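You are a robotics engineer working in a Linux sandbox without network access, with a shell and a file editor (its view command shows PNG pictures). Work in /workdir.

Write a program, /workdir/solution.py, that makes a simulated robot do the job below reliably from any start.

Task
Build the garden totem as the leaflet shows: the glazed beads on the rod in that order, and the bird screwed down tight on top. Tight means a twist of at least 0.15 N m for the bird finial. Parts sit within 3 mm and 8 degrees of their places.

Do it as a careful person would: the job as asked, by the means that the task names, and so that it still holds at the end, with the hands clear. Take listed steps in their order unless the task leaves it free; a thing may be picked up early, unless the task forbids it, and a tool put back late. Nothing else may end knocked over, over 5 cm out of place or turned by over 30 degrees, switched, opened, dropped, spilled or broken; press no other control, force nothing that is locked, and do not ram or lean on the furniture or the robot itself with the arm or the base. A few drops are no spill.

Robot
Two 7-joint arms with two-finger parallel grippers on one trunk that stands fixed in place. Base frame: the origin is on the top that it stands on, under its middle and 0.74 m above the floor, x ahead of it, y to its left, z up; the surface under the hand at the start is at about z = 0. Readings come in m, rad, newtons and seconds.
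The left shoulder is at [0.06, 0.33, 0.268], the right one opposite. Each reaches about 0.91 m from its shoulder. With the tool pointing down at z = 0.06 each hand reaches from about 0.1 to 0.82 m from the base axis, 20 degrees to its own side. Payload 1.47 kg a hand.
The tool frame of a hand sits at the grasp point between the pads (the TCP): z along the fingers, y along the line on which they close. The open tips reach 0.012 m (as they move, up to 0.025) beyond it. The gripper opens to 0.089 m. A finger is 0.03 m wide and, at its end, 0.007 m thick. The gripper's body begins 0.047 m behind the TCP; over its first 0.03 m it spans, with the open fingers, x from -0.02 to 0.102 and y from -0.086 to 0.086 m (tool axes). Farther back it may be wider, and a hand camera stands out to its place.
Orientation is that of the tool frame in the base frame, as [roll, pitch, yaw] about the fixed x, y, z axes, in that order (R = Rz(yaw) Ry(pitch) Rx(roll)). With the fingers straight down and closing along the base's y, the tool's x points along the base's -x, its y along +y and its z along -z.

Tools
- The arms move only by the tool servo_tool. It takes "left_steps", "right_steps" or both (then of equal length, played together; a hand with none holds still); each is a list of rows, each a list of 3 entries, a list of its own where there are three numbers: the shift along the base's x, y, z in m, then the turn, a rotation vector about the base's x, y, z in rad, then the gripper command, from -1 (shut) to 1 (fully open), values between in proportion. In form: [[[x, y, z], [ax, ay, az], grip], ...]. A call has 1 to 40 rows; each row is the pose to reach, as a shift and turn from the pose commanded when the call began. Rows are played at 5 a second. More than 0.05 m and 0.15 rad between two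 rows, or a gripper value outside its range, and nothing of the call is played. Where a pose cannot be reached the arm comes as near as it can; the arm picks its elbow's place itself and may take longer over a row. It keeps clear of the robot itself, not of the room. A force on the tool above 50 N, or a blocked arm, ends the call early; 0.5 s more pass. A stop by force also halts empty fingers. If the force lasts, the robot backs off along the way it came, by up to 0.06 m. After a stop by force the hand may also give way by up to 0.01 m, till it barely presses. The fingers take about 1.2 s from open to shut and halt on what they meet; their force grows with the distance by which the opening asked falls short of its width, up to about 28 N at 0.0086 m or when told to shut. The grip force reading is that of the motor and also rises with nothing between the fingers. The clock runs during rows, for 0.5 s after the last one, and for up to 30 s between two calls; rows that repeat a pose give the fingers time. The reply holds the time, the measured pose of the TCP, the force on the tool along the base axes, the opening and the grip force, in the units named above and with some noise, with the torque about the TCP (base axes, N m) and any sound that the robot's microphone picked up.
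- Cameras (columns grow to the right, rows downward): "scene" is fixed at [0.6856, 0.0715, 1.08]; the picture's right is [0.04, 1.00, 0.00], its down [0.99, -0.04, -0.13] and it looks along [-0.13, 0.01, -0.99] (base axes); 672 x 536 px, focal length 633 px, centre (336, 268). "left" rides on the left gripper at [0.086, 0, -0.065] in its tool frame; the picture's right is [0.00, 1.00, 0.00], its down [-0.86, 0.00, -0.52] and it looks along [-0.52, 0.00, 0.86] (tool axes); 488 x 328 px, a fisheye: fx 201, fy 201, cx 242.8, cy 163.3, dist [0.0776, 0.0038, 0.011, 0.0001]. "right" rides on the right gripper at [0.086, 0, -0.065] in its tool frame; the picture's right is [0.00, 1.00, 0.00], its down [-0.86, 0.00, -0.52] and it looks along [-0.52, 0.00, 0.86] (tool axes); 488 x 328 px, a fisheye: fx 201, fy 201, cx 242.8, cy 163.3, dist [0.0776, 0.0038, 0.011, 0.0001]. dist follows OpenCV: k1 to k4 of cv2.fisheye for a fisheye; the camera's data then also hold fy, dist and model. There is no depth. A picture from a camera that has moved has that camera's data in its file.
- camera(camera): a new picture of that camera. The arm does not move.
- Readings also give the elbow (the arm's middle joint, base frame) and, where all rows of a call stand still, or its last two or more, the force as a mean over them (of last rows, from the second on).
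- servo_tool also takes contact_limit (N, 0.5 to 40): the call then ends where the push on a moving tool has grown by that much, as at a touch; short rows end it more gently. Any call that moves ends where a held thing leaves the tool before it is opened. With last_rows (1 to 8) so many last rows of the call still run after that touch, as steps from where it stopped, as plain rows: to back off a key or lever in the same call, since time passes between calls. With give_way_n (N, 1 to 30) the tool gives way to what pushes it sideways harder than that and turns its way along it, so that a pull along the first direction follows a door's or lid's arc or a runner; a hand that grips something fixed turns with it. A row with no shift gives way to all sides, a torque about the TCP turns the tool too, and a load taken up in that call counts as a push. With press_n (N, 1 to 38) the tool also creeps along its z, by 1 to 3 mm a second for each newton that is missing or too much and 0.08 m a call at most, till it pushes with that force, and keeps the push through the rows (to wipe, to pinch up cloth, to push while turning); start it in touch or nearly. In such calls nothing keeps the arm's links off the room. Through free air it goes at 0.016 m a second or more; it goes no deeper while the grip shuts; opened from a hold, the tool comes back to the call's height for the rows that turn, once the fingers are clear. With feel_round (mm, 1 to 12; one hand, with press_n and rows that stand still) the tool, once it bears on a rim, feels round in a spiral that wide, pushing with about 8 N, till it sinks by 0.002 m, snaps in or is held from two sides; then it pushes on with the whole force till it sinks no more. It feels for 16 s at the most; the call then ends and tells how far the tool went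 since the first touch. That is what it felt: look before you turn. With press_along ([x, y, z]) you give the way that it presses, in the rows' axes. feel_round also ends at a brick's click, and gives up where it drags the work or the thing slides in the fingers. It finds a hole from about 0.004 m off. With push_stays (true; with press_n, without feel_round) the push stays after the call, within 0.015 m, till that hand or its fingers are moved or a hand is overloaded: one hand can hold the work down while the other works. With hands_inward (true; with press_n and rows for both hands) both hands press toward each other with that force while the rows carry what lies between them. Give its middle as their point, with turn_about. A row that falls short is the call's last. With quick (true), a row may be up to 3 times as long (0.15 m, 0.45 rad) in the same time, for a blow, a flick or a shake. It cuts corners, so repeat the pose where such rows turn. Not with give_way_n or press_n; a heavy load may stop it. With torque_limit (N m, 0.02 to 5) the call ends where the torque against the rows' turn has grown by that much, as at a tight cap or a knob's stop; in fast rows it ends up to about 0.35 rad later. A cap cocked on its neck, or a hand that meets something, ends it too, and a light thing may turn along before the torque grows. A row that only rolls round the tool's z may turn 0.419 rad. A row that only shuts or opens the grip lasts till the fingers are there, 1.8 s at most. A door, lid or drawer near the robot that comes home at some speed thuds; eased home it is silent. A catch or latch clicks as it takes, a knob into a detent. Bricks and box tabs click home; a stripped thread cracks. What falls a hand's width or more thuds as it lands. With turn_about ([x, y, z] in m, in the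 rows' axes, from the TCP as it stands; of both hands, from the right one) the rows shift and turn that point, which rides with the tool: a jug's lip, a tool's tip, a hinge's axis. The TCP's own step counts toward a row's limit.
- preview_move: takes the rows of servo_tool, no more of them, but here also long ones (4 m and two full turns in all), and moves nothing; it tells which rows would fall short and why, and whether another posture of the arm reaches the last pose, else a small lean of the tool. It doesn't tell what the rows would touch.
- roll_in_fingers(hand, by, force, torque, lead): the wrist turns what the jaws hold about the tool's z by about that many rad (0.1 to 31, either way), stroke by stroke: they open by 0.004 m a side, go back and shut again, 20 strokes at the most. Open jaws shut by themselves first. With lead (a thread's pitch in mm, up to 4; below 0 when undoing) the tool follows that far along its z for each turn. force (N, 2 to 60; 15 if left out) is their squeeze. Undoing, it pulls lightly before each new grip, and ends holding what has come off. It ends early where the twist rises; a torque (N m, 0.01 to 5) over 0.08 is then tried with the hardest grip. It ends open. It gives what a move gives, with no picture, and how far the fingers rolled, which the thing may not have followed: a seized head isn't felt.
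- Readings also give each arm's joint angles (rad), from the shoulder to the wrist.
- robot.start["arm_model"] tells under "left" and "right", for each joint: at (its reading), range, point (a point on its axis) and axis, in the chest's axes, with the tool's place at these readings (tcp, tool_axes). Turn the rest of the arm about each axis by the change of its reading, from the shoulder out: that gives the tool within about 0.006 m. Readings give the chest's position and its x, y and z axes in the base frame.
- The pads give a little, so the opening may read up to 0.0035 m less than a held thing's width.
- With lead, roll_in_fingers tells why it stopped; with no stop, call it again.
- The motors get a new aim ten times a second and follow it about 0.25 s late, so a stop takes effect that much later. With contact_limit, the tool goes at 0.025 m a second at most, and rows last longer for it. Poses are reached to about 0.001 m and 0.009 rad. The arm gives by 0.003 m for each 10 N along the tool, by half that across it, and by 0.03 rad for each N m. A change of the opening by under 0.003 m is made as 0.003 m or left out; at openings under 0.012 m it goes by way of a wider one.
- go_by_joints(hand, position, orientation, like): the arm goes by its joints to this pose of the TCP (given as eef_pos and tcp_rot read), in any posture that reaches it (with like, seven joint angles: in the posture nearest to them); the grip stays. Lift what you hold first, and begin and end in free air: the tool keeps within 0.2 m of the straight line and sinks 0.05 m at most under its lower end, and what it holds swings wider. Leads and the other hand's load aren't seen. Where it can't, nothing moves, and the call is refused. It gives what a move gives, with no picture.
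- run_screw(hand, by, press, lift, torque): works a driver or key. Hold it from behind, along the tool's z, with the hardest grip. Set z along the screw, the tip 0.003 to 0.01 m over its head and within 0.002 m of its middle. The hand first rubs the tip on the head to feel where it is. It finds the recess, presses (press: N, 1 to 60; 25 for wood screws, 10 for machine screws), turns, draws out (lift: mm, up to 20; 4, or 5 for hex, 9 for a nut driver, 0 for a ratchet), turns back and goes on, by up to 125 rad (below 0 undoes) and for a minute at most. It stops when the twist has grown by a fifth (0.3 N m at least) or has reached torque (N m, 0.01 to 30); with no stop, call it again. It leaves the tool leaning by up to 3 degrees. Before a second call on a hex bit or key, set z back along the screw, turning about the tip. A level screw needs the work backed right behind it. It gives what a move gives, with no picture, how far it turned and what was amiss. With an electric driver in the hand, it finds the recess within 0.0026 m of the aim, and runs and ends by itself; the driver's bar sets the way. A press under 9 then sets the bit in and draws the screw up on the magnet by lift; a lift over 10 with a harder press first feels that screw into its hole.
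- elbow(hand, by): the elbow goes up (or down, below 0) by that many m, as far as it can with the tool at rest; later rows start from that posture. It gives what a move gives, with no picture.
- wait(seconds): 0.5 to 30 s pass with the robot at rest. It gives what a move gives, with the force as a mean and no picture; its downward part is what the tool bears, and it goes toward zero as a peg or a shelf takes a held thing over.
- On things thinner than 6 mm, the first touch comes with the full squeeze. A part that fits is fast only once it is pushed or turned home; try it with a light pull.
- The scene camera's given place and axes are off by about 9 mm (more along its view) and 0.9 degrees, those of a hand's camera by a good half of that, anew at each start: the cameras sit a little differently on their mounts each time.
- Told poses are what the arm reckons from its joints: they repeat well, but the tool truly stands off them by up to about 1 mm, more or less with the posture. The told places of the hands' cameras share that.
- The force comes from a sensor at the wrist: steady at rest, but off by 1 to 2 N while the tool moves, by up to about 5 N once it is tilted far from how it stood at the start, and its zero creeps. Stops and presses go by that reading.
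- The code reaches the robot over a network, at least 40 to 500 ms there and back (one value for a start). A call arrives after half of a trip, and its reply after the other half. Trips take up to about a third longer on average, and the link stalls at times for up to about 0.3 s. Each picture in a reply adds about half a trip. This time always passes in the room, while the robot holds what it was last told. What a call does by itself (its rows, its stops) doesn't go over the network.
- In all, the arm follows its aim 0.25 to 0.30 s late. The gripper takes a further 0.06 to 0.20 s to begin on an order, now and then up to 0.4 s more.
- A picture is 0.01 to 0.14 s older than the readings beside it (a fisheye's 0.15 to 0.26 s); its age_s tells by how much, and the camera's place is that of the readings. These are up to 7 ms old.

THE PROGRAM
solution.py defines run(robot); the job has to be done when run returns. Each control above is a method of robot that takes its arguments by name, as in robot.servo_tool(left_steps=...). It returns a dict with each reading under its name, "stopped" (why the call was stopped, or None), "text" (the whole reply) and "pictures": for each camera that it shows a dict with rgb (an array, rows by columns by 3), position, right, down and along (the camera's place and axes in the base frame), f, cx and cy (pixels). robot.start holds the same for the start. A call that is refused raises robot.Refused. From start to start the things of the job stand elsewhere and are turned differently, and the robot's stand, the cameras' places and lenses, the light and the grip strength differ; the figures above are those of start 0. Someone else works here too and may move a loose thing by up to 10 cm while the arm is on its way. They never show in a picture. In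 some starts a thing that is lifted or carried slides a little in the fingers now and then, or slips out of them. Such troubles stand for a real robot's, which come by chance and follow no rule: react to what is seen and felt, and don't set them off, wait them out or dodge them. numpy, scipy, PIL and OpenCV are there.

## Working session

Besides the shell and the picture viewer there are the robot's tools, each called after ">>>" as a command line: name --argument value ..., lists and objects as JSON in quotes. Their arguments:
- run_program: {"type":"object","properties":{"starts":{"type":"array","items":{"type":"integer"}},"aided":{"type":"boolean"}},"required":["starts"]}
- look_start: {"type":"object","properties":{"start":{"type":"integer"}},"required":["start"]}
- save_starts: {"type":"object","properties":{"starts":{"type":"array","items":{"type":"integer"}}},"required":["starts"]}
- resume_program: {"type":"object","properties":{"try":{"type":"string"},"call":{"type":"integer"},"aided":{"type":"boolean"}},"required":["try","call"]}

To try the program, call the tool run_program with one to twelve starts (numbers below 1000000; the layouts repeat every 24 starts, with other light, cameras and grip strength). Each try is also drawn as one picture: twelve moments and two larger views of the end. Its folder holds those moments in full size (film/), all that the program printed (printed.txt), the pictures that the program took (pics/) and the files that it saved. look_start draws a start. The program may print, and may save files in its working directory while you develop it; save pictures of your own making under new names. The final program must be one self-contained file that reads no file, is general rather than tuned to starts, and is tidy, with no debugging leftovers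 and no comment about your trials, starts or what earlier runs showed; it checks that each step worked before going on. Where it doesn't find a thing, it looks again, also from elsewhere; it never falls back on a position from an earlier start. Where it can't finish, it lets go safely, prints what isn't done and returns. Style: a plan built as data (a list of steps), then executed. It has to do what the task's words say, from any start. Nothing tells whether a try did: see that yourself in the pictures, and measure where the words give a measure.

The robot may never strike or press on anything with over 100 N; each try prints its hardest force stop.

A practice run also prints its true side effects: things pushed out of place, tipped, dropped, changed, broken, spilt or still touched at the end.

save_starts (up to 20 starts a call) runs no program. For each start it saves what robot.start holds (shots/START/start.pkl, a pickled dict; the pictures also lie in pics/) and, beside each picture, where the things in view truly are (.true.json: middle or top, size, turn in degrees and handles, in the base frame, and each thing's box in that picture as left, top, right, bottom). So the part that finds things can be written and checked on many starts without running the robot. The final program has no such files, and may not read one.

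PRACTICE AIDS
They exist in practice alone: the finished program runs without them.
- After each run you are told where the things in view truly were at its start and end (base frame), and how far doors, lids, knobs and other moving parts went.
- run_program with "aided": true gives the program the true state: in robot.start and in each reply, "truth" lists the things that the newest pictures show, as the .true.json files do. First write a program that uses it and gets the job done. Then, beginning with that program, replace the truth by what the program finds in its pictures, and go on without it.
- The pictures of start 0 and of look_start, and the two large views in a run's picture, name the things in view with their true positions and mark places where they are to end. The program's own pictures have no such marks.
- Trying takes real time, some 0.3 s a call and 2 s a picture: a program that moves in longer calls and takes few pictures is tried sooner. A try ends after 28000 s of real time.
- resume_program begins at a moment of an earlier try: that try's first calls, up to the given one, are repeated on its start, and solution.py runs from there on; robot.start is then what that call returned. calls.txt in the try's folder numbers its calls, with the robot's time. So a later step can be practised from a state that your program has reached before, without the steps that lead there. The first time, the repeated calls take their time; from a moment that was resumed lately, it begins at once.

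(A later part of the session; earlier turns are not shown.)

```bash
cd /workdir && cat src/40_room.py src/50_chain.py src/60_arm.py
```

```text
# ---------------------------------------------------------------- what is where

def cylinder_gap(points, radius, low, high):
    """Distance from points to a cylinder about the z axis; negative inside."""
    side = np.hypot(points[..., 0], points[..., 1]) - radius
    end = np.maximum(low - points[..., 2], points[..., 2] - high)
    return np.hypot(np.maximum(side, 0), np.maximum(end, 0)) + np.minimum(np.maximum(side, end), 0)


def box_gap(points, low, high):
    """Distance from points to a box along the axes; negative inside."""
    over = np.maximum(np.subtract(low, points), np.subtract(points, high))
    return np.linalg.norm(np.maximum(over, 0), axis=-1) + np.minimum(over.max(-1), 0)


class Room:
    """The places of all things. Until the bench is surveyed, all below the leaflet's height counts as taken."""

    def __init__(self):
        self.board = self.foot = self.leaflet = None
        self.loose = {}
        self.stack = []

    @property
    def surveyed(self):
        return self.leaflet is not None

    def seat(self, name):
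        """Where the middle of a part sits on the rod."""
        below = self.stack[:self.stack.index(name)] if name in self.stack else self.stack
        return self.foot.p + UP * (FOOT_TOP + sum(SHAPES[n].height for n in below) + SHAPES[name].height / 2)

    def support(self, p):
        """Height of the surface under a point."""
        return BOARD[2] if (np.abs(self.board.inward(p)[:2]) < BOARD[:2]).all() else 0.0

    def ground_gap(self, points):
        """Distance to the table and the board."""
        if not self.surveyed:
            return points[..., 2]
        half = BOARD + [2 * MM, 2 * MM, 0]
        return np.minimum(points[..., 2], box_gap(self.board.inward(points), -half, half))

    def totem_gap(self, points):
        if not self.surveyed:
            return points[..., 2]
        local = points - self.foot.p
        gap = np.minimum(cylinder_gap(local, FOOT_RADIUS, 0, FOOT_RIM), cylinder_gap(local, ROD_RADIUS, 0, ROD_TOP))
        for name in self.stack:
            shape, middle = SHAPES[name], self.seat(name)[2]
            gap = np.minimum(gap, cylinder_gap(local, shape.radius, middle - shape.height / 2, middle + shape.height / 2))
        return gap

    def leaflet_gap(self, points):
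        if not self.surveyed:
            return points[..., 2] - LEAFLET[2]
        u, v, w = np.moveaxis(self.leaflet.inward(points), -1, 0)
        face = unit([LEAFLET[2], 2 * LEAFLET[1]])
        return np.maximum.reduce([np.abs(u) - LEAFLET[0], np.abs(v) - LEAFLET[1], w - LEAFLET[2],
                                  (v - LEAFLET[1]) * face[0] + w * face[1]])

    def things_gap(self, points, skip=None):
        """Distance to the leaflet and the loose parts, less an allowance for how well they are known."""
        gap = self.leaflet_gap(points) - 8 * MM
        for name, pose in self.loose.items():
            if name != skip:
                shape, local = SHAPES[name], pose.inward(points)
                gap = np.minimum(gap, cylinder_gap(local, shape.radius, -shape.height / 2, shape.height / 2) - 3 * MM)
        return gap


# ---------------------------------------------------------------- arm kinematics

class Chain:
    """Kinematics of one arm from the robot's own description, for many postures at once."""

    SEEDS = np.array([[0.0, 0.2, 0.0, 1.7, 0.0, 1.2, 0.0],
                      [1.2, -0.6, -0.9, 2.0, -0.5, 1.5, 0.0],
                      [-1.2, -0.4, 1.0, 2.0, 0.4, 1.4, 0.0],
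                      [-0.5, 0.7, 0.8, 1.5, -0.6, 1.3, 0.0],
                      [0.4, 0.6, -0.6, 1.5, 0.5, 1.3, 0.0]])

    def __init__(self, model, chest):
        self.at = np.array(model["at"])
        self.low, self.high = np.array(model["range"]).T
        self.points = np.array(model["point"]) + chest
        self.axes = unit(model["axis"])
        self.ends = np.vstack([self.points[1:], np.array(model["tcp"]) + chest])
        self.tool = Rotation.from_matrix(np.array(model["tool_axes"]).T).as_matrix()
        self.skew = np.cross(np.eye(3)[None], self.axes[:, None])
        self.shoulder = self.points[0]

    def forward(self, q):
        """Tool places, tool axes, joint points and joint axes for rows of joint angles."""
        change = (q - self.at)[:, :, None, None]
        R, p = np.broadcast_to(np.eye(3), (len(q), 3, 3)), np.broadcast_to(self.shoulder, (len(q), 3))
        points, axes = [], []
        for j, K in enumerate(self.skew):
            points.append(p)
            axes.append(R @ self.axes[j])
            R = R @ (np.eye(3) + np.sin(change[:, j]) * K + (1 - np.cos(change[:, j])) * (K @ K))
            p = p + R @ (self.ends[j] - self.points[j])
        return p, R @ self.tool, np.stack(points, 1), np.stack(axes, 1)

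    def follow(self, q, p_goal, R_goal, rounds):
        """Least joint motion from q to the goals; also tells which of them were reached."""
        q = q.copy()
        for k in range(rounds + 1):
            p, R, points, axes = self.forward(q)
            miss = np.hstack([p_goal - p, 0.3 * turn_vector(R_goal @ R.transpose(0, 2, 1))])
            if k == rounds:
                return q, np.linalg.norm(miss, axis=1) < 0.5 * MM
            J = np.concatenate([np.cross(axes, p[:, None] - points), 0.3 * axes], 2)
            step = (J @ np.linalg.solve(J.transpose(0, 2, 1) @ J + 1e-4 * np.eye(6), miss[..., None]))[..., 0]
            q += step * np.minimum(1, 0.4 / np.maximum(np.abs(step).max(1, keepdims=True), 1e-9))
            q[:, :6] = np.clip(q[:, :6], self.low[:6], self.high[:6])

    def postures(self, poses, near):
        """Several postures for each tool pose: the joint angles, and the number of the pose each belongs to."""
        p = np.array([pose.p for pose in poses])
        R = np.array([pose.R for pose in poses])
        reach = p - 0.25 * R[:, :, 2] - self.shoulder
        q = np.tile(np.vstack([self.SEEDS, near]), (len(poses), 1, 1))
        q[:, :-1, 0] += (self.axes[0, 2] * np.arctan2(reach[:, 1], reach[:, 0]))[:, None]
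        owner = np.repeat(np.arange(len(poses)), q.shape[1])
        q, p, R = q.reshape(-1, 7), p[owner], R[owner]
        _, now, _, axes = self.forward(q)
        q[:, 6] += np.arctan2((np.cross(now[:, :, 1], R[:, :, 1]) * axes[:, 6]).sum(1),
                              (now[:, :, 1] * R[:, :, 1]).sum(1))
        q, reached = self.follow(q, p, R, 16)
        q[:, 6] = (q[:, 6] + np.pi) % (2 * np.pi) - np.pi
        return q[reached], owner[reached]

    def spare(self, q):
        """How far the joints are from the nearest end of their range."""
        return np.minimum(q - self.low, self.high - q).min(-1)


# ---------------------------------------------------------------- one arm

OPEN = 0.0888
TRAVEL_ROOM = 0.02


def finger_tip(gap):
    """How far the finger tips reach beyond the TCP at an opening."""
    return np.sqrt(0.055 ** 2 - (gap / 2 - 0.009) ** 2) - 0.030


def finger_points(gap):
    """Points on both fingers, in tool axes."""
    tip, across = finger_tip(gap), [-0.015, 0.0, 0.015]
    one = np.vstack([grid(across, [0, 0.007], [0]), grid(across[::2], [0, 0.008], [-0.014]),
                     grid(across[::2], [0, 0.014], [-0.024]), grid(across[::2], [0.02], [-0.04]),
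                     grid(across, [0.034], [-0.058])]) + [0, gap / 2, tip]
    return np.vstack([one, one * [1, -1, 1]])


HAND_POINTS = np.vstack([grid([-0.02, 0.02], [-0.05, -0.025, 0, 0.025, 0.05], [-0.047, -0.077]),
                         grid([-0.02, 0.02], [-0.07, 0.07], [-0.075]),
                         grid([-0.0375, 0.0375], [-0.02, 0, 0.02], [-0.105, -0.15]),
                         grid([0.05], [-0.02, 0.02], [-0.075]),
                         grid([0.074, 0.102], [-0.02, 0, 0.02], [-0.052]),
                         grid([0.118], [-0.02, 0, 0.02], [-0.085])])
# Balls that cover the links: from joint point, to joint point, share of the way, radius.
LINK_BALLS = np.array([(0, 2, 0.0, 0.11), (0, 2, 0.35, 0.11), (0, 2, 0.7, 0.09), (3, 4, 0.0, 0.11), (3, 4, 0.25, 0.11),
                       (3, 4, 0.5, 0.085), (3, 4, 0.75, 0.09), (3, 4, 1.0, 0.085), (5, 6, 0.5, 0.07),
                       (5, 6, 1.0, 0.05)])
POST_RADIUS, COLUMN_RADIUS = 0.08, 0.068


class Arm:
    """Motion of one arm, with checks of its way against the room and the robot itself."""

    def __init__(self, robot, name, room, readings):
        self.robot, self.name, self.room, self.readings = robot, name, room, readings
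        self.chain = Chain(robot.start["arm_model"][name], np.array(robot.start["chest position"]))
        self.other = None
        self.grip = 1.0
        self.load = None
        self.random = np.random.default_rng(0)

    def reading(self, key):
        return np.array(self.readings[f"{self.name}_{key}"])

    @property
    def q(self):
        return self.reading("joint angles")

    @property
    def pose(self):
        return Pose(self.reading("eef_pos"), Rotation.from_euler("xyz", self.reading("tcp_rot")).as_matrix())

    @property
    def gap(self):
        return float(self.reading("finger_gap"))

    def call(self, tool, **arguments):
        try:
            reply = getattr(self.robot, tool)(**arguments)
        except self.robot.Refused as refusal:
            raise Trouble(f"{tool} was refused: {refusal}")
        self.readings.update(reply)
        return reply

    # ---- checking postures and ways

    def balls(self, q):
        """Tool places and axes, and the middles of the link balls."""
        p, R, points, _ = self.chain.forward(q)
        a, b = points[:, LINK_BALLS[:, 0].astype(int)], points[:, LINK_BALLS[:, 1].astype(int)]
        return p, R, a + LINK_BALLS[:, 2, None] * (b - a)

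    def body_gap(self, points):
        """Distance to the robot's post, the arms' columns and the other arm."""
        p, R, balls = self.other.balls(self.other.q[None])
        centres = np.vstack([balls[0], Pose(p[0], R[0]).outward([[0, 0, -0.04], [0.06, 0, -0.09]])])
        radii = np.r_[LINK_BALLS[:, 3], 0.09, 0.06]
        gap = (np.linalg.norm(points[..., None, :] - centres, axis=-1) - radii).min(-1)
        gap = np.minimum(gap, cylinder_gap(points, POST_RADIUS, 0, 1))
        return np.minimum(gap, cylinder_gap(points - self.other.chain.shoulder * [1, 1, 0], COLUMN_RADIUS, 0, 0.3))

    def link_room(self, q):
        """Least distance of the links from everything else."""
        balls, room = self.balls(q)[2], self.room
        first = 1 if room.surveyed else 3
        moving, radii = balls[:, first:], LINK_BALLS[first:, 3]
        gap = np.minimum.reduce([room.ground_gap(moving), room.totem_gap(moving), room.things_gap(moving),
                                 self.body_gap(moving) + 0.02]) - radii
        own = cylinder_gap(balls[:, -3:] - self.chain.shoulder * [1, 1, 0], COLUMN_RADIUS, 0, 0.32)
        return np.minimum(gap.min(1), (own - LINK_BALLS[-3:, 3] + 0.02).min(1))

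    def hand_room(self, p, R, gaps, skip=None):
        """Least distance of the hand from the ground and totem, and from everything else."""
        local = np.vstack([HAND_POINTS] + [finger_points(gap) for gap in gaps])
        points = p[:, None] + local @ R.transpose(0, 2, 1)
        own = cylinder_gap(points - self.chain.shoulder * [1, 1, 0], COLUMN_RADIUS, 0, 0.32)
        return (np.minimum(self.room.ground_gap(points), self.room.totem_gap(points)).min(1),
                np.minimum(self.room.things_gap(points, skip), own).min(1))

    def free_room(self, q):
        """Least distance of the whole arm, with what it holds, from everything else."""
        p, R, _ = self.balls(q)
        gap = np.minimum.reduce([self.link_room(q), *self.hand_room(p, R, [self.gap], self.load)])
        hand = p[:, None] + np.array([[0, 0, -0.03], [0.06, 0, -0.09]]) @ R.transpose(0, 2, 1)
        gap = np.minimum(gap, self.body_gap(hand).min(1) - 0.07)
        gap = np.minimum(gap, self.room.totem_gap(hand[:, 0]) - 0.03)
        if self.load:
            held = p + 0.012 * R[:, :, 2]
            around = [self.room.ground_gap(held), self.room.totem_gap(held), self.room.things_gap(held, self.load)]
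            gap = np.minimum(gap, np.minimum.reduce(around) - 0.03)
        return gap

    def best_postures(self, ways):
        """For each way (a list of tool poses joined by straight lines) the best first posture and its cost."""
        first, owner = self.chain.postures([way[0] for way in ways], self.q)
        costs, postures = np.full(len(ways), np.inf), np.zeros((len(ways), 7))
        if not len(first):
            return costs, postures
        q, good = first, np.ones(len(first), bool)
        spare, room, moved = self.chain.spare(q), self.link_room(q), np.zeros(len(q))
        for k in range(1, len(ways[0])):
            for share in (0.33, 0.67, 1.0):
                poses = [way[k - 1].toward(way[k], share) for way in ways]
                after, reached = self.chain.follow(q, np.array([pose.p for pose in poses])[owner],
                                                   np.array([pose.R for pose in poses])[owner], 4)
                moved += np.abs(after - q).max(1)
                q, good = after, good & reached
                spare, room = np.minimum(spare, self.chain.spare(q)), np.minimum(room, self.link_room(q))
        cost = (0.15 * np.linalg.norm(first - self.q, axis=1) + 0.6 * moved
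                + 4 * np.maximum(0.5 - spare, 0) + 25 * np.maximum(0.05 - room, 0))
        cost[~good | (spare < 0.08) | (room < 0)] = np.inf
        for k in np.argsort(-cost):
            costs[owner[k]], postures[owner[k]] = cost[k], first[k]
        return costs, postures

    def legs_clear(self, starts, ends, ease):
        """Which moves by joints stay clear, and close enough to the straight line for the robot to accept them."""
        share = np.linspace(0, 1, 24)
        q = starts[:, None] + share[:, None] * (ends - starts)[:, None]
        p = self.chain.forward(q.reshape(-1, 7))[0].reshape(len(q), -1, 3)
        line = p[:, :1] + share[:, None] * (p[:, -1:] - p[:, :1])
        good = (np.linalg.norm(p - line, axis=-1).max(1) < 0.17)
        good &= p[..., 2].min(1) > np.minimum(p[:, 0, 2], p[:, -1, 2]) - 0.04
        if good.any():
            room = self.free_room(q[good].reshape(-1, 7)).reshape(good.sum(), -1)
            gone = np.linalg.norm(p[good][:, :, None] - ease[0], axis=-1)
            good[good] = (room >= np.minimum(TRAVEL_ROOM, (ease[1] + 0.15 * gone).min(-1))).all(1)
        return good

    def stopovers(self, ends, count):
        """Free postures scattered about the way between two postures, mostly higher up."""
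        random = self.random
        share = np.clip(random.uniform(-0.25, 1.25, (count, 1)), 0, 1)
        scatter = random.uniform(0, 1, (count, 1))
        q = ends[0] + share * (ends[1] - ends[0]) + scatter * random.normal(0, 0.4, (count, 7))
        q = np.clip(q, self.chain.low + 0.15, self.chain.high - 0.15)
        first, last = self.chain.forward(ends)[0]
        p = first + share * (last - first) + scatter * random.normal(0, 0.12, (count, 3)) * [1, 1, 0]
        p[:, 2] += random.uniform(0, 1, count) * np.maximum(0.45 - p[:, 2], 0.08)
        q, reached = self.chain.follow(q, p, self.chain.forward(q)[1], 10)
        q = q[reached & (self.chain.spare(q) > 0.1)]
        return q[self.free_room(q) > 1.5 * TRAVEL_ROOM]

    def route(self, goal):
        """Postures that lead from the present one to the goal through free air."""
        ends = np.array([self.q, goal])
        ease = self.chain.forward(ends)[0], self.free_room(ends) - 4 * MM
        if self.legs_clear(ends[:1], ends[1:], ease)[0]:
            return [goal]
        for count in (60, 200, 400):
            nodes = np.vstack([ends, self.stopovers(ends, count)])
            lengths = 1 + np.linalg.norm(nodes[:, None] - nodes, axis=-1) ** 1.3
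            lengths[0, 1] = lengths[1, 0] = np.inf
            clear = np.zeros(lengths.shape, bool)
            for _ in range(count):
                way, before = [0], dijkstra(lengths, indices=1, return_predecessors=True)[1]
                while before[way[-1]] >= 0:
                    way.append(before[way[-1]])
                if way[-1] != 1:
                    break
                a, b = np.array(way[:-1]), np.array(way[1:])
                a, b = a[~clear[a, b]], b[~clear[a, b]]
                clear[a, b] = clear[b, a] = good = self.legs_clear(nodes[a], nodes[b], ease)
                if good.all():
                    return list(nodes[way[1:]])
                lengths[a[~good], b[~good]] = lengths[b[~good], a[~good]] = np.inf
        raise Trouble("no clear way for the arm")

    # ---- moving

    def travel(self, goal):
        """Go by joints to a posture."""
        for q in self.route(goal):
            p, R, _, _ = self.chain.forward(q[None])
            reply = self.call("go_by_joints", hand=self.name, position=p[0].tolist(),
                              orientation=Rotation.from_matrix(R[0]).as_euler("xyz").tolist(), like=q.tolist())
            if reply["stopped"]:
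                raise Trouble(f"the arm was stopped on its way: {reply['stopped']}")

    def slide(self, *poses, step=0.03, rest=2, **limits):
        """Move the tool in straight lines through the poses; tells why it was stopped, if it was."""
        start = last = self.pose
        rows = []
        for pose in poses:
            count = max(np.linalg.norm(pose.p - last.p) / step,
                        np.linalg.norm(turn_vector(pose.R @ last.R.T)) / 0.12, 1)
            for share in np.linspace(0, 1, int(np.ceil(count)) + 1)[1:]:
                between = last.toward(pose, share)
                rows.append([(between.p - start.p).tolist(), turn_vector(between.R @ start.R.T).tolist(), self.grip])
            last = pose
        return self.play(rows + rows[-1:] * rest, **limits)

    def play(self, rows, **limits):
        return self.call("servo_tool", **{f"{self.name}_steps": rows}, **limits)["stopped"]

    def rest(self, rows=3):
        self.play([[[0, 0, 0], [0, 0, 0], self.grip]] * rows)

    def set_gap(self, gap):
        self.grip = float(np.clip(2 * gap / OPEN - 1, -1, 1))
        self.rest()
```

```bash
cd /workdir && cat dev/mk.sh dev/devtools.py dev/exp_common.py dev/lib.py dev/logsheet.py dev/t_survey.py; nproc; free -g
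```

```text
#!/bin/bash
# mk.sh tail...: build solution.py from src plus dev tails
cd /workdir; cat src/*.py "$@" > solution.py; python3 -m py_compile solution.py


import pickle, time
TRUE_NAMES={'ribbed drum bead':'drum','disc bead':'disc','ball bead':'ball','fluted bead':'fluted','cone bead':'cone','barrel bead':'barrel','lozenge bead':'lozenge','bird finial':'bird','totem foot':'foot','totem ware board':'board','garden totem leaflet':'leaflet'}
_LOG=open('log.txt','w'); _print=print
def vprint(*a): _print(*a,file=_LOG,flush=True)
def print(*a): _print(*a); vprint(*a)
np.set_printoptions(precision=4,suppress=True,linewidth=170)
class Spy:
    "wraps the robot, logs everything"
    def __init__(s,robot,verbose=True):
        s.r=robot; s.start=robot.start; s.Refused=robot.Refused; s.log=[]; s.truth={}; s.last=dict(robot.start); s.tag=''; s.n=0; s.verbose=verbose; s.calls=[]
        s.note(robot.start)
    def note(s,rep):
        for t in rep.get('truth') or []: s.truth[TRUE_NAMES.get(t['name'],t['name'])]=t
        s.last.update({k:v for k,v in rep.items() if k not in('pictures','truth','arm_model')})
        for c,p in rep.get('pictures',{}).items():
            s.log.append((s.tag,c,p,{k:v for k,v in s.last.items() if k not in('pictures','truth','arm_model')},dict(s.truth)))
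            if s.verbose: vprint(f'   [{s.n}] pic {len(s.log)-1} {c} {s.tag}')
    def __getattr__(s,name):
        f=getattr(s.r,name)
        def g(**k):
            s.n+=1
            try: rep=f(**k)
            except s.r.Refused as e:
                print(f'   [{s.n}] {name} REFUSED {e}'); raise
            s.note(rep)
            h=k.get('hand') or ('left' if 'left_steps' in k else 'right' if 'right_steps' in k else None)
            s.calls.append((s.n,name,k,{a:b for a,b in rep.items() if a not in('pictures','truth')}))
            if h and s.verbose and h+'_eef_pos' in rep:
                extra=[l for l in rep['text'].split('\n') if not l.startswith(('t:','left_','right_','chest','left joints','right joints'))]
                vprint(f"   [{s.n}] {name[:5]} {h[0]} t={rep['t']} p={rep[h+'_eef_pos']} F={rep[h+'_contact_force']} T={rep[h+'_ft_torque']} gap={rep[h+'_finger_gap']} g={rep[h+'_grip_force']}",
                      np.round(rep[h+'_joint angles'],2) if name=='go_by_joints' else '', ('dq=%.2f'%np.abs(np.array(rep[h+'_joint angles'])-k['like']).max()) if 'like' in k else '', ' | '.join(extra))
            return rep
        return g
    def save(s):
        for e in s.log: e[2]['rgb']=np.asarray(e[2]['rgb'])
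        pickle.dump((s.log,s.truth,s.calls,{k:v for k,v in s.start.items() if k!='pictures'}),open('log.pkl','wb'))
def true_room(T,room=None):
    room=room or Room()
    Z=lambda d:turn([0,0,np.radians(d)])
    room.board=Pose(T['board']['centre'][:2]+[0],Z(T['board']['yaw']))
    room.foot=Pose(T['foot']['centre'][:2]+[0])
    room.leaflet=Pose(T['leaflet']['centre'][:2]+[0],Z(T['leaflet']['yaw']+180))
    for n in SHAPES:
        if n in T: room.loose[n]=Pose(T[n]['centre'])
    return room
def dev_arms(spy,room):
    rd=dict(spy.start); A={h:Arm(spy,h,room,rd) for h in('left','right')}
    A['left'].other=A['right']; A['right'].other=A['left']; return A
CAM=np.array([0.086,0,-0.065]); ALONG=np.array([-0.517,0,0.856])
def look(A,target,heading,lean,dist):
    R=leaning(heading,lean); pose=Pose(np.array(target)-R@(CAM+ALONG*dist),R)
    c,q=A.best_postures([[pose]])
    if not np.isfinite(c[0]) or A.free_room(q)[0]<0.015: return None
    try: A.travel(q[0])
    except Trouble as e: print('trouble',e); return None
    A.rest(3); return snap(A)
def snap(A,tag=None):
    if tag: A.robot.tag=tag
    return View(A.robot.camera(camera=A.name)["pictures"][A.name],getattr(A,"mount",[Pose([0,0,0])]))
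def setup(robot,key='005_start1'):
    spy=Spy(robot); T=spy.truth; room=true_room(T); arms=dev_arms(spy,room)
    M=pickle.load(open('/workdir/dev/mounts.pkl','rb'))
    for h in arms: arms[h].mount=[Pose(*M[(key,h)])]
    return spy,T,room,arms
def park(A):
    s=1 if A.name=='left' else -1
    c,q=A.best_postures([[Pose([0.33,s*0.5,0.33],leaning(s*1.0,0))]]); A.travel(q[0])
def best(A,ways,extra=0):
    c,q=A.best_postures(ways); c=c+extra; k=int(np.argmin(c)); assert np.isfinite(c[k]),'no posture'
    return k,q[k]
def force(A): return A.reading('contact_force')
import glob,pickle,json,os,sys,time
sys.path.insert(0,'/workdir/dev')
exec(''.join(open(f).read() for f in sorted(glob.glob('/workdir/src/*.py'))))
from logsheet import sheet
np.set_printoptions(precision=2,suppress=True,linewidth=170)
TRUE_NAMES={'ribbed drum bead':'drum','disc bead':'disc','ball bead':'ball','fluted bead':'fluted','cone bead':'cone','barrel bead':'barrel','lozenge bead':'lozenge','bird finial':'bird','totem foot':'foot','totem ware board':'board','garden totem leaflet':'leaflet'}
def draw(view,shape,pose,edges=None,size=300,r=None):
    rays,_,_=outline(view,shape,pose,1.5); px=view.pixels_of_rays(rays); c=(px.min(0)+px.max(0))/2
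    r=r or max(np.ptp(px,axis=0).max()*0.65,20); k=size/(2*r)
    M=np.array([[k,0,size/2-k*c[0]],[0,k,size/2-k*c[1]]])
    im=cv2.warpAffine(view.rgb[:,:,::-1],M,(size,size),flags=cv2.INTER_CUBIC)
    for p in (px-c)*k+size/2: cv2.circle(im,tuple(np.round(p).astype(int).tolist()),0,(255,255,255),1)
    return im
import pickle,sys,cv2,numpy as np
def sheet(ims,cols,out):
    h=max(i.shape[0] for i in ims); w=max(i.shape[1] for i in ims)
    ims=[cv2.copyMakeBorder(i,0,h-i.shape[0],0,w-i.shape[1],cv2.BORDER_CONSTANT) for i in ims]
    while len(ims)%cols: ims.append(np.zeros_like(ims[0]))
    cv2.imwrite(out,np.vstack([np.hstack(ims[i:i+cols]) for i in range(0,len(ims),cols)]))
if __name__=='__main__':
    log=pickle.load(open(sys.argv[1]+'/log.pkl','rb'))[0]
    idx=eval(sys.argv[2]); k=float(sys.argv[3]); cols=int(sys.argv[4])
    ims=[]
    for i in idx:
        im=cv2.resize(log[i][2]['rgb'][:,:,::-1],None,fx=k,fy=k,interpolation=cv2.INTER_CUBIC)
        cv2.putText(im,f'{i} {log[i][0]}',(5,20),0,0.6,(0,255,255),2); ims.append(im)
    sheet(ims,cols,'view/log.png')
exec(open('/workdir/dev/lib.py').read())
def err(P,t,off=0,mod=360): return np.r_[(P.p[:2]-t['centre'][:2])*1e3,(np.degrees(np.arctan2(P.R[1,0],P.R[0,0]))-t['yaw']-off+mod/2)%mod-mod/2].round(0)
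ims=[]
for s in eval(sys.argv[1]):
    if s==2: continue
    S=pickle.load(open(f'shots/{s}/start.pkl','rb')); T={}
    for c in('left','right','scene'):
        for t in json.load(open(f'shots/{s}/pics/000_{c}.true.json'))['things']: T[TRUE_NAMES[t['name']]]=t
    vs=[View(p,[Pose([0,0,0])]) for p in S['pictures'].values()]; t0=time.time()
    B,sb=find_rim('board',vs,flat_pose(.5,0,0),(.25,.35,np.pi/2),.035,.012); t1=time.time()
    L=[find_rim('leaflet',vs,B@flat_pose(0,0,a)@flat_pose(0,-.32,0),(.15,.12,.4),.025,.012) for a in(0,np.pi)]; L.sort(key=lambda a:-a[1])
    F,sf=find_rim('foot',vs,B,(.25,.1,0),.02,.012)
    print(s,err(B,T['board'],0,180),round(sb,2),'|',err(L[0][0],T['leaflet'],180) if 'leaflet' in T else L[0][0].p,round(L[0][1],2),round(L[1][1],2),'|',err(F,T['foot'])[:2],round(sf,2),'t %.1f %.1f'%(t1-t0,time.time()-t1))
    for v in vs[:1]:
        im=np.zeros_like(v.rgb)
        for k,c in(('wood',(120,180,220)),('board',(30,60,110)),('stone',(110,110,110)),('white',(255,255,255))): im[v.mask(k)>0]=c
        ims.append(cv2.resize(im,None,fx=.5,fy=.5))
sheet(ims[:24],6,'view/log.png')
2
               total        used        free      shared  buff/cache   available
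Mem:               3           0           3           0           0           3
Swap:              0           0           0
```

```bash
cd /workdir && cat dev/exp_thread.py dev/exp_bird.py dev/exp_screw2.py dev/exp_survey.py dev/bundle.py
```

```text
def run(robot):
    spy,T,room,arms=setup(robot)
    try:
        for A in arms.values(): park(A)
        for name,h,margin in(('drum','left',.012),('disc','right',.0047)):
            A=arms[h]; sh=SHAPES[name]; P=room.loose[name]; lam=np.radians(33); w=2*sh.radius
            ways=[];ex=[];heads=np.arange(24)*np.pi/12
            contact=np.array([.015-margin,0,finger_tip(w)-margin])
            for hd in heads:
                R=leaning(hd,lam); g=Pose(P.p-R@contact,R); ways.append([g.shifted(-0.04*R[:,2]+0.03*UP),g.shifted(-0.015*R[:,2]+0.015*UP),g])
                a,b=A.hand_room(g.p[None],R[None],[w,w+.02],name); ex.append(0 if a[0]>.001 and b[0]>.003 else np.inf)
            k,q=best(A,ways,np.array(ex)); A.set_gap(w+.02); A.travel(q); A.rest(); v=snap(A,name+' pre')
            print(A.slide(*ways[k][1:],step=.015)); snap(A,name+' at')
            A.grip=-1; A.rest(4); snap(A,name+' shut'); print('gap',A.gap)
            held=A.pose.inverse()@P
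            A.slide(A.pose.shifted(0.06*UP),step=.02); A.load=name; v=snap(A,name+' up')
            f=Fit(sh,A.pose@held,[v],[.004,.004,.004,.1,.1,0],held=True); h2=A.pose.inverse()@f.pose
            print('in hand',held.p*1e3,h2.p*1e3,np.degrees(angle_between(held.axis,h2.axis)),f.quality)
            del room.loose[name]
            top=room.foot.p+UP*(ROD_TOP+sh.height/2); seat=room.foot.p+UP*(room.stack_top()+sh.height/2); ways=[];ex=[]
            for hd in heads:
                Z=turn([0,0,hd]); ways.append([Pose(top+.04*UP,Z)@held.inverse(),Pose(top,Z)@held.inverse(),Pose(seat,Z)@held.inverse()])
                g=ways[-1][-1]; a,b=A.hand_room(g.p[None],g.R[None],[w,w+.02],name); ex.append(0 if b[0]>.003 else np.inf)
            k,q=best(A,ways,np.array(ex)); A.travel(q); W=ways[k]
            A.slide(W[1].shifted(.006*UP),rest=3); snap(A,name+' over'); A.rest(3); print('F0',force(A))
            print(A.slide(W[1].shifted(-.015*UP),step=.002,contact_limit=4)); A.rest(3); print('F1',force(A),A.pose.p-W[1].p); snap(A,name+' in')
            for sharee in(.33,.66,1.03):
                print(A.slide(W[1].toward(W[2],sharee),step=.01,contact_limit=5)); A.rest(3); print('F2',force(A),A.pose.p-W[2].p); snap(A,name+' down')
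            A.set_gap(w+.016); A.load=None; room.stack.append(name)
            A.slide(A.pose.shifted(-.08*A.pose.axis),step=.02); snap(A,name+' left'); print(T[name]['centre'],T['foot']['centre'],T[name]['tilt'])
            park(A)
    finally: spy.save()
def bird_views(A,P):
    vs=[]
    for k in range(10):
        v=look(A,P,k*1.3,-0.4,0.15)
        if v: vs.append(v)
        if len(vs)==3: break
    return vs
def run(robot):
    spy,T,room,arms=setup(robot); sh=SHAPES['bird']
    try:
        for A in arms.values(): park(A)
        A,B=arms['left'],arms['right']; spy.tag='bird'
        P=np.array(T['bird']['centre']); vs=bird_views(A,P)
        hyp=[Pose(P,turn([0,0,np.radians(T['bird']['yaw'])])@turn([s*np.pi/2,0,0])) for s in(1,-1)]
        f=max((Fit(sh,h,vs,[.01,.01,.01,.2,.2,.2],(10,6,4,2.5)) for h in hyp),key=lambda f:f.quality); P=f.pose
        print('bird',P.p,np.degrees(P.tilt),f.quality)
        s=np.sign(P.R[2,1]); z=np.array([0,-s,0]); x=np.array([0,0,-1.]); R1=np.c_[x,np.cross(z,x),z]
        G1=Pose(np.array([0,0,-.0285])-z*(finger_tip(.029)-.009),R1)
        g=P@G1; print('room',A.hand_room(g.p[None],g.R[None],[.029,.05],'bird'))
        k,q=best(A,[[g.shifted(-.06*g.axis),g]]); A.set_gap(.05); A.travel(q); A.rest(); snap(A,'pre')
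        print(A.slide(g,step=.015)); snap(A,'at'); A.grip=-1; A.rest(4); print('gap',A.gap); snap(A,'shut')
        A.slide(A.pose.shifted(.07*UP),step=.02); A.load='bird'; del room.loose['bird']; v=snap(A,'up')
        f=Fit(sh,A.pose@G1.inverse(),[v],[.003]*3+[.1]*3,held=True); d=G1@A.pose.inverse()@f.pose; print('inhand',d.p*1e3,np.degrees(turn_vector(d.R)),f.quality)
        rng=np.random.default_rng(0); cands=[]
        G2=[Pose([0,0,-.009+finger_tip(.026)],turn([0,0,a])@np.diag([-1.,1,-1])) for a in(0,np.pi)]
        for i in range(300):
            hand=Pose([rng.uniform(.35,.6),rng.uniform(-.25,.25),rng.uniform(.16,.3)],leaning(rng.uniform(-2.6,-.5),rng.uniform(.6,1.5)))
            if room.totem_gap(hand.p)>.1: cands.append(hand)
        c1,q1=A.best_postures([[h,h.shifted(-.06*h.axis)] for h in cands]); c1[A.free_room(q1)<.03]=np.inf
        W=[[(h@G1.inverse()@G2[i%2]) for _ in(0,1)] for i,h in enumerate(cands)]; W=[[w[0].shifted(-.08*w[0].axis),w[1]] for w in W]
        c2,q2=B.best_postures(W); c2[B.free_room(q2)<.03]=np.inf
        k=int(np.argmin(c1+c2)); print(cands[k].p,c1[k],c2[k])
        A.travel(q1[k]); A.rest()
        far=W[k][1].shifted(-.17*W[k][1].axis); _,q=best(B,[[far,W[k][1]]]); B.set_gap(.05); B.travel(q)
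        B.slide(W[k][0],rest=3); vb=snap(B,'ho pre'); va=snap(A,'ho pre')
        f=Fit(sh,A.pose@G1.inverse(),[va,vb],[.003]*3+[.1]*3,held=True); d=G1@A.pose.inverse()@f.pose; print('inhand2',d.p*1e3,np.degrees(turn_vector(d.R)),f.quality)
        g=f.pose@G2[k%2]; print(B.slide(g,step=.015,rest=3),(B.pose.p-g.p)*1e3); snap(B,'ho at'); snap(A,'ho at')
        B.grip=-1; B.rest(4); print('gap',B.gap,force(A),force(B))
        A.set_gap(.05); A.load=None; B.load='bird'; A.slide(A.pose.shifted(-.06*A.pose.axis),step=.02); vb=snap(B,'ho done'); va=snap(A,'ho done')
        f=Fit(sh,B.pose@G2[k%2].inverse(),[va,vb],[.003]*3+[.1]*3,held=True); d=G2[k%2]@B.pose.inverse()@f.pose; print('inhand3',d.p*1e3,np.degrees(turn_vector(d.R)),f.quality)
        held=B.pose.inverse()@f.pose; pickle.dump((held.p,held.R),open('/tmp/held.pkl','wb')); pickle.dump((held.p,held.R),open('held.pkl','wb'))
        A.slide(A.pose.shifted(-.08*A.pose.axis),step=.03); park(A)
        top=room.foot.p+UP*(ROD_TOP+.027)
        ways=[[Pose(top+.04*UP,turn([0,0,a]))@held.inverse(),Pose(top,turn([0,0,a]))@held.inverse()] for a in np.arange(24)*np.pi/12]
        c,q=B.best_postures(ways); k=int(np.argmin(c+2*np.abs(q[:,6]+1.6))); B.travel(q[k]); W=ways[k]
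        B.slide(W[1].shifted(.005*UP),rest=3); snap(B,'over'); print('calls',spy.n)
        print(B.slide(W[1].shifted(-.02*UP),step=.002,contact_limit=4)); B.rest(); print('sunk',(B.pose.p-W[1].p)*1e3,force(B)); snap(B,'on')
        for i in range(4):
            rows=[[[0,0,0],[0,0,-.1*j],-1] for j in range(1,9)]
            print(B.play(rows,press_n=4,torque_limit=.2)); B.rest(); print('sunk',(B.pose.p-W[1].p)*1e3,force(B),B.reading('ft_torque'),B.q[6],B.gap)
        snap(B,'turned'); B.set_gap(.088); B.rest(); snap(B,'open'); print(T['bird'])
    finally: spy.save()
def run(robot):
    spy=Spy(robot); B=Arm.__new__(Arm); B.robot=spy; B.name='right'; B.readings=dict(spy.start); B.grip=1
    try:
        def turnrows(a,g,dz=0,n=None):
            n=n or int(np.ceil(abs(a)/.4)); return [[[0,0,dz*j/n],[0,0,-a*j/n],g] for j in range(1,n+1)]
        B.play(turnrows(-np.pi,1)+[[[0,0,0],[0,0,np.pi],1]]); B.grip=-1; B.rest(3); q0=B.q[6]
        B.play(turnrows(.7,-1),torque_limit=.15)
        for j in range(36):
            B.play(turnrows(.05,-1,n=1)*4); r=[l for l in B.readings['text'].split('\n') if not l.startswith(('t:','left_','right_','chest','right joints'))]
            print(round(B.q[6]-q0,2),B.reading('ft_torque')[2],B.gap,B.readings['left_contact_force'],r)
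            if abs(B.reading('ft_torque')[2])>1.2 or B.q[6]>2.9 or r: break
        B.set_gap(.088); snap(B,'end'); print(spy.truth['bird']['yaw'],spy.truth['foot']['yaw'])
    finally: spy.save()
def look2(A,target,dist,leans):
    poses=[]
    for hd in np.arange(16)*np.pi/8:
        for ln in leans:
            R=leaning(hd,ln); poses.append(Pose(np.array(target)-R@(CAM+ALONG*dist),R))
    c,q=A.best_postures([[p] for p in poses]); c[A.free_room(q)<TRAVEL_ROOM]=np.inf
    k=int(np.argmin(c))
    if not np.isfinite(c[k]): print('no look',target); return
    A.travel(q[k]); A.rest(2); return snap(A)
def run(robot):
    spy=Spy(robot); room=Room(); arms=dev_arms(spy,room)
    try:
        for A in arms.values():
            A.mount=[Pose([0,0,0])]
            if A.pose.p[2]<.35: A.slide(A.pose.shifted(UP*(.36-A.pose.p[2])),step=.04,rest=1)
        for h,A in sorted(arms.items(),key=lambda a:-abs(a[1].pose.p[1])):
            s=1 if h=='left' else -1
            c,q=A.best_postures([[Pose([0.30,s*0.52,0.36],leaning(s*1.4,0))]]); A.travel(q[0]); A.home=A.q
        spy.tag='survey'; spy.camera(camera='scene')
        for h,s in(('left',1),('right',-1)):
            A=arms[h]
            for t in([.36,.3*s,0],[.62,.24*s,0],[.40,.04*s,0]): look2(A,t,.45,(-.65,-.5,-.35))
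            A.travel(A.home)
        print('ok')
    finally: spy.save()
exec(open('/workdir/dev/lib.py').read())
import scipy.sparse as sp
runs=sys.argv[1:]
mounts={}; items=[]
for run in runs:
    log=pickle.load(open(f'runs/{run}/log.pkl','rb'))[0]
    groups={}
    for tag,c,p,r,T in log:
        if tag and c!='scene':
            m=mounts.setdefault((run,c),[Pose([0,0,0])]); v=View(p,m)
            for n in list(SHAPES)+['foot']:
                P=np.array(T[n]['centre']) if n!='foot' else np.array(T[n]['centre'][:2]+[0.03])
                d=np.linalg.norm(P-v.told.p)
                if d<(0.26 if n!='foot' else 0.4) and v.shows(v.pixels(P),25) and v.pixels(P)[1]<215 and (n==tag or n!='foot'):
                    groups.setdefault((c,n,tuple(T[n]['centre'])),[T[n],[]])[1].append(v)
    for (c,n,_),(t,vs) in groups.items():
        if len(vs)<2: continue
        sh=SHAPES.get(n,FOOT); P=np.array(t['centre'])
        if n=='foot': hyp=[Pose(P*[1,1,0])]
        elif n=='bird': hyp=[Pose(P,turn([0,0,np.radians(t['yaw'])])@turn([s*np.pi/2,0,0])) for s in(1,-1)]
        elif t['tilt']==0: hyp=[Pose(P)]
        else: hyp=[Pose(P,turn([0,0,a])@turn([np.radians(t['tilt']),0,0])) for a in np.arange(8)*np.pi/4]
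        tl=0 if t['tilt']==0 else 0.2
        f=max((Fit(sh,h,vs,[.01,.01,.01,tl,tl,tl*(n=='bird')],(10,6,4)) for h in hyp),key=lambda f:f.quality)
        items.append(dict(key=(run,c),n=n,t=t,vs=vs,pose=f.pose,flat=t['tilt']==0))
print(len(items),'items')
par={n:SHAPES[n].solids[0].r[len(SHAPES[n].solids[0].r)//2*(n!='cone'):]*1e3 for n in SHAPES if n!='bird'}
zs={n:SHAPES[n].solids[0].z[len(SHAPES[n].solids[0].r)//2*(n!='cone'):]*1e3 for n in par}
par['bird']=np.array([14.5,-13.5,-0.9,0.8,14.4,23.7,12.6,14,14,18,9.3,-24,4.5,-30,13,6.5,3.5]); par['foot']=np.array([75.,42,74.5])
def mk(n,p):
    if n=='foot': return Shape([Turned([(12,p[0]),(p[1]-2,p[0]),(p[1],p[2])])],None)
    g=SHAPES[n].glaze
    if n=='bird': return Shape([Turned([(-27,p[0]-1),(-25.5,p[0]),(p[1]-1.5,p[0]),(p[1],p[0]-1)]),Ellipsoid(*p[2:5],p[5:8]),Ellipsoid(p[8],p[9],0,[p[10]]*3),Ellipsoid(*p[11:14],p[14:17])],g)
    r=list(zip(zs[n],p)); return Shape([Turned(r)],g) if n=='cone' else bead(r,g)
par0={n:p.copy() for n,p in par.items()}
for it,search in enumerate([6,5,4,3,2.5,2.5,2.5,2.5]):
    shp={n:mk(n,p) for n,p in par.items()}; dsh={n:[mk(n,p+0.05*e) for e in np.eye(len(p))] for n,p in par.items()}
    idx={}; N=0; prior=[]; cur=[]
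    def add(k,s,c):
        global N; idx[k]=N; N+=len(s); prior.extend(s); cur.extend(c)
    for k,m in mounts.items(): add(k,[4e-3]*3+[.008]*3,np.r_[m[0].p,turn_vector(m[0].R)])
    for n in par: add(n,[1.0]*len(par[n]) if n!='bird' else [2.]*17,par[n]-par0[n])
    for i,I in enumerate(items):
        zt=I['t']['centre'][2] if I['n']!='foot' else 0
        add(i,[.02,.02,.0004]+[1e-5]*3 if I['flat'] else [.02]*3+[.5,.5,.5 if I['n']=='bird' else 1e-5],[0,0,(I['pose'].p[2]-zt)*I['flat'],0,0,0])
    H=np.diag(1/np.array(prior)**2); g=H@np.array(cur); allr=[]
    for i,I in enumerate(items):
        n=I['n']; sh=shp[n]; I['r']=[]
        for v in I['vs']:
            e=Edges(v,sh,I['pose'],search); m=v.mount[0]; r=e.misses(sh,I['pose'],m)
            if len(r)<10: continue
            E6=np.eye(6)*1e-5
            J=[(e.misses(sh,I['pose'],nudged(m,d))-r)/1e-5 for d in E6]+[(e.misses(sh,nudged(I['pose'],d),m)-r)/1e-5 for d in E6]+[(e.misses(s2,I['pose'],m)-r)/0.05 for s2 in dsh[n]]
            J=np.array(J); cols=np.r_[idx[I['key']]+np.arange(6),idx[i]+np.arange(6),idx[n]+np.arange(len(par[n]))]
            W=J/(1+(r/(search/5))**2)*0.5; H[np.ix_(cols,cols)]+=W@J.T; g[cols]+=W@r; allr.append(r); I['r'].append((round(np.median(r),2),round(np.median(np.abs(r)),2),round(len(r)/e.expected,1)))
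    d=-np.linalg.solve(H,g)
    for k,m in mounts.items(): m[0]=nudged(m[0],d[idx[k]:idx[k]+6])
    for i,I in enumerate(items): I['pose']=nudged(I['pose'],d[idx[i]:idx[i]+6])
    if it>=2:
        for n in par: par[n]=par[n]+d[idx[n]:idx[n]+len(par[n])]
    print(it,np.median(np.abs(np.concatenate(allr))))
for k,m in mounts.items(): print(k,m[0].p*1e3,np.degrees(turn_vector(m[0].R)))
for n in par: print(n,zs.get(n,''),par[n])
ims=[]
for I in items:
    P=np.array(I['t']['centre'])*[1,1,I['n']!='foot']
    print(I['key'][0][-7:],I['key'][1][0],I['n'].ljust(8),(I['pose'].p-P)*1e3,'tilt',I['t']['tilt'],round(np.degrees(I['pose'].tilt),1),len(I['r']),np.mean(I['r'],0) if I['r'] else '')
    ims.append(draw(I['vs'][0],shp[I['n']],I['pose'],size=220))
sheet(ims[:48],8,'view/log.png')
pickle.dump({k:(m[0].p,m[0].R) for k,m in mounts.items()},open('dev/mounts.pkl','wb'))
```

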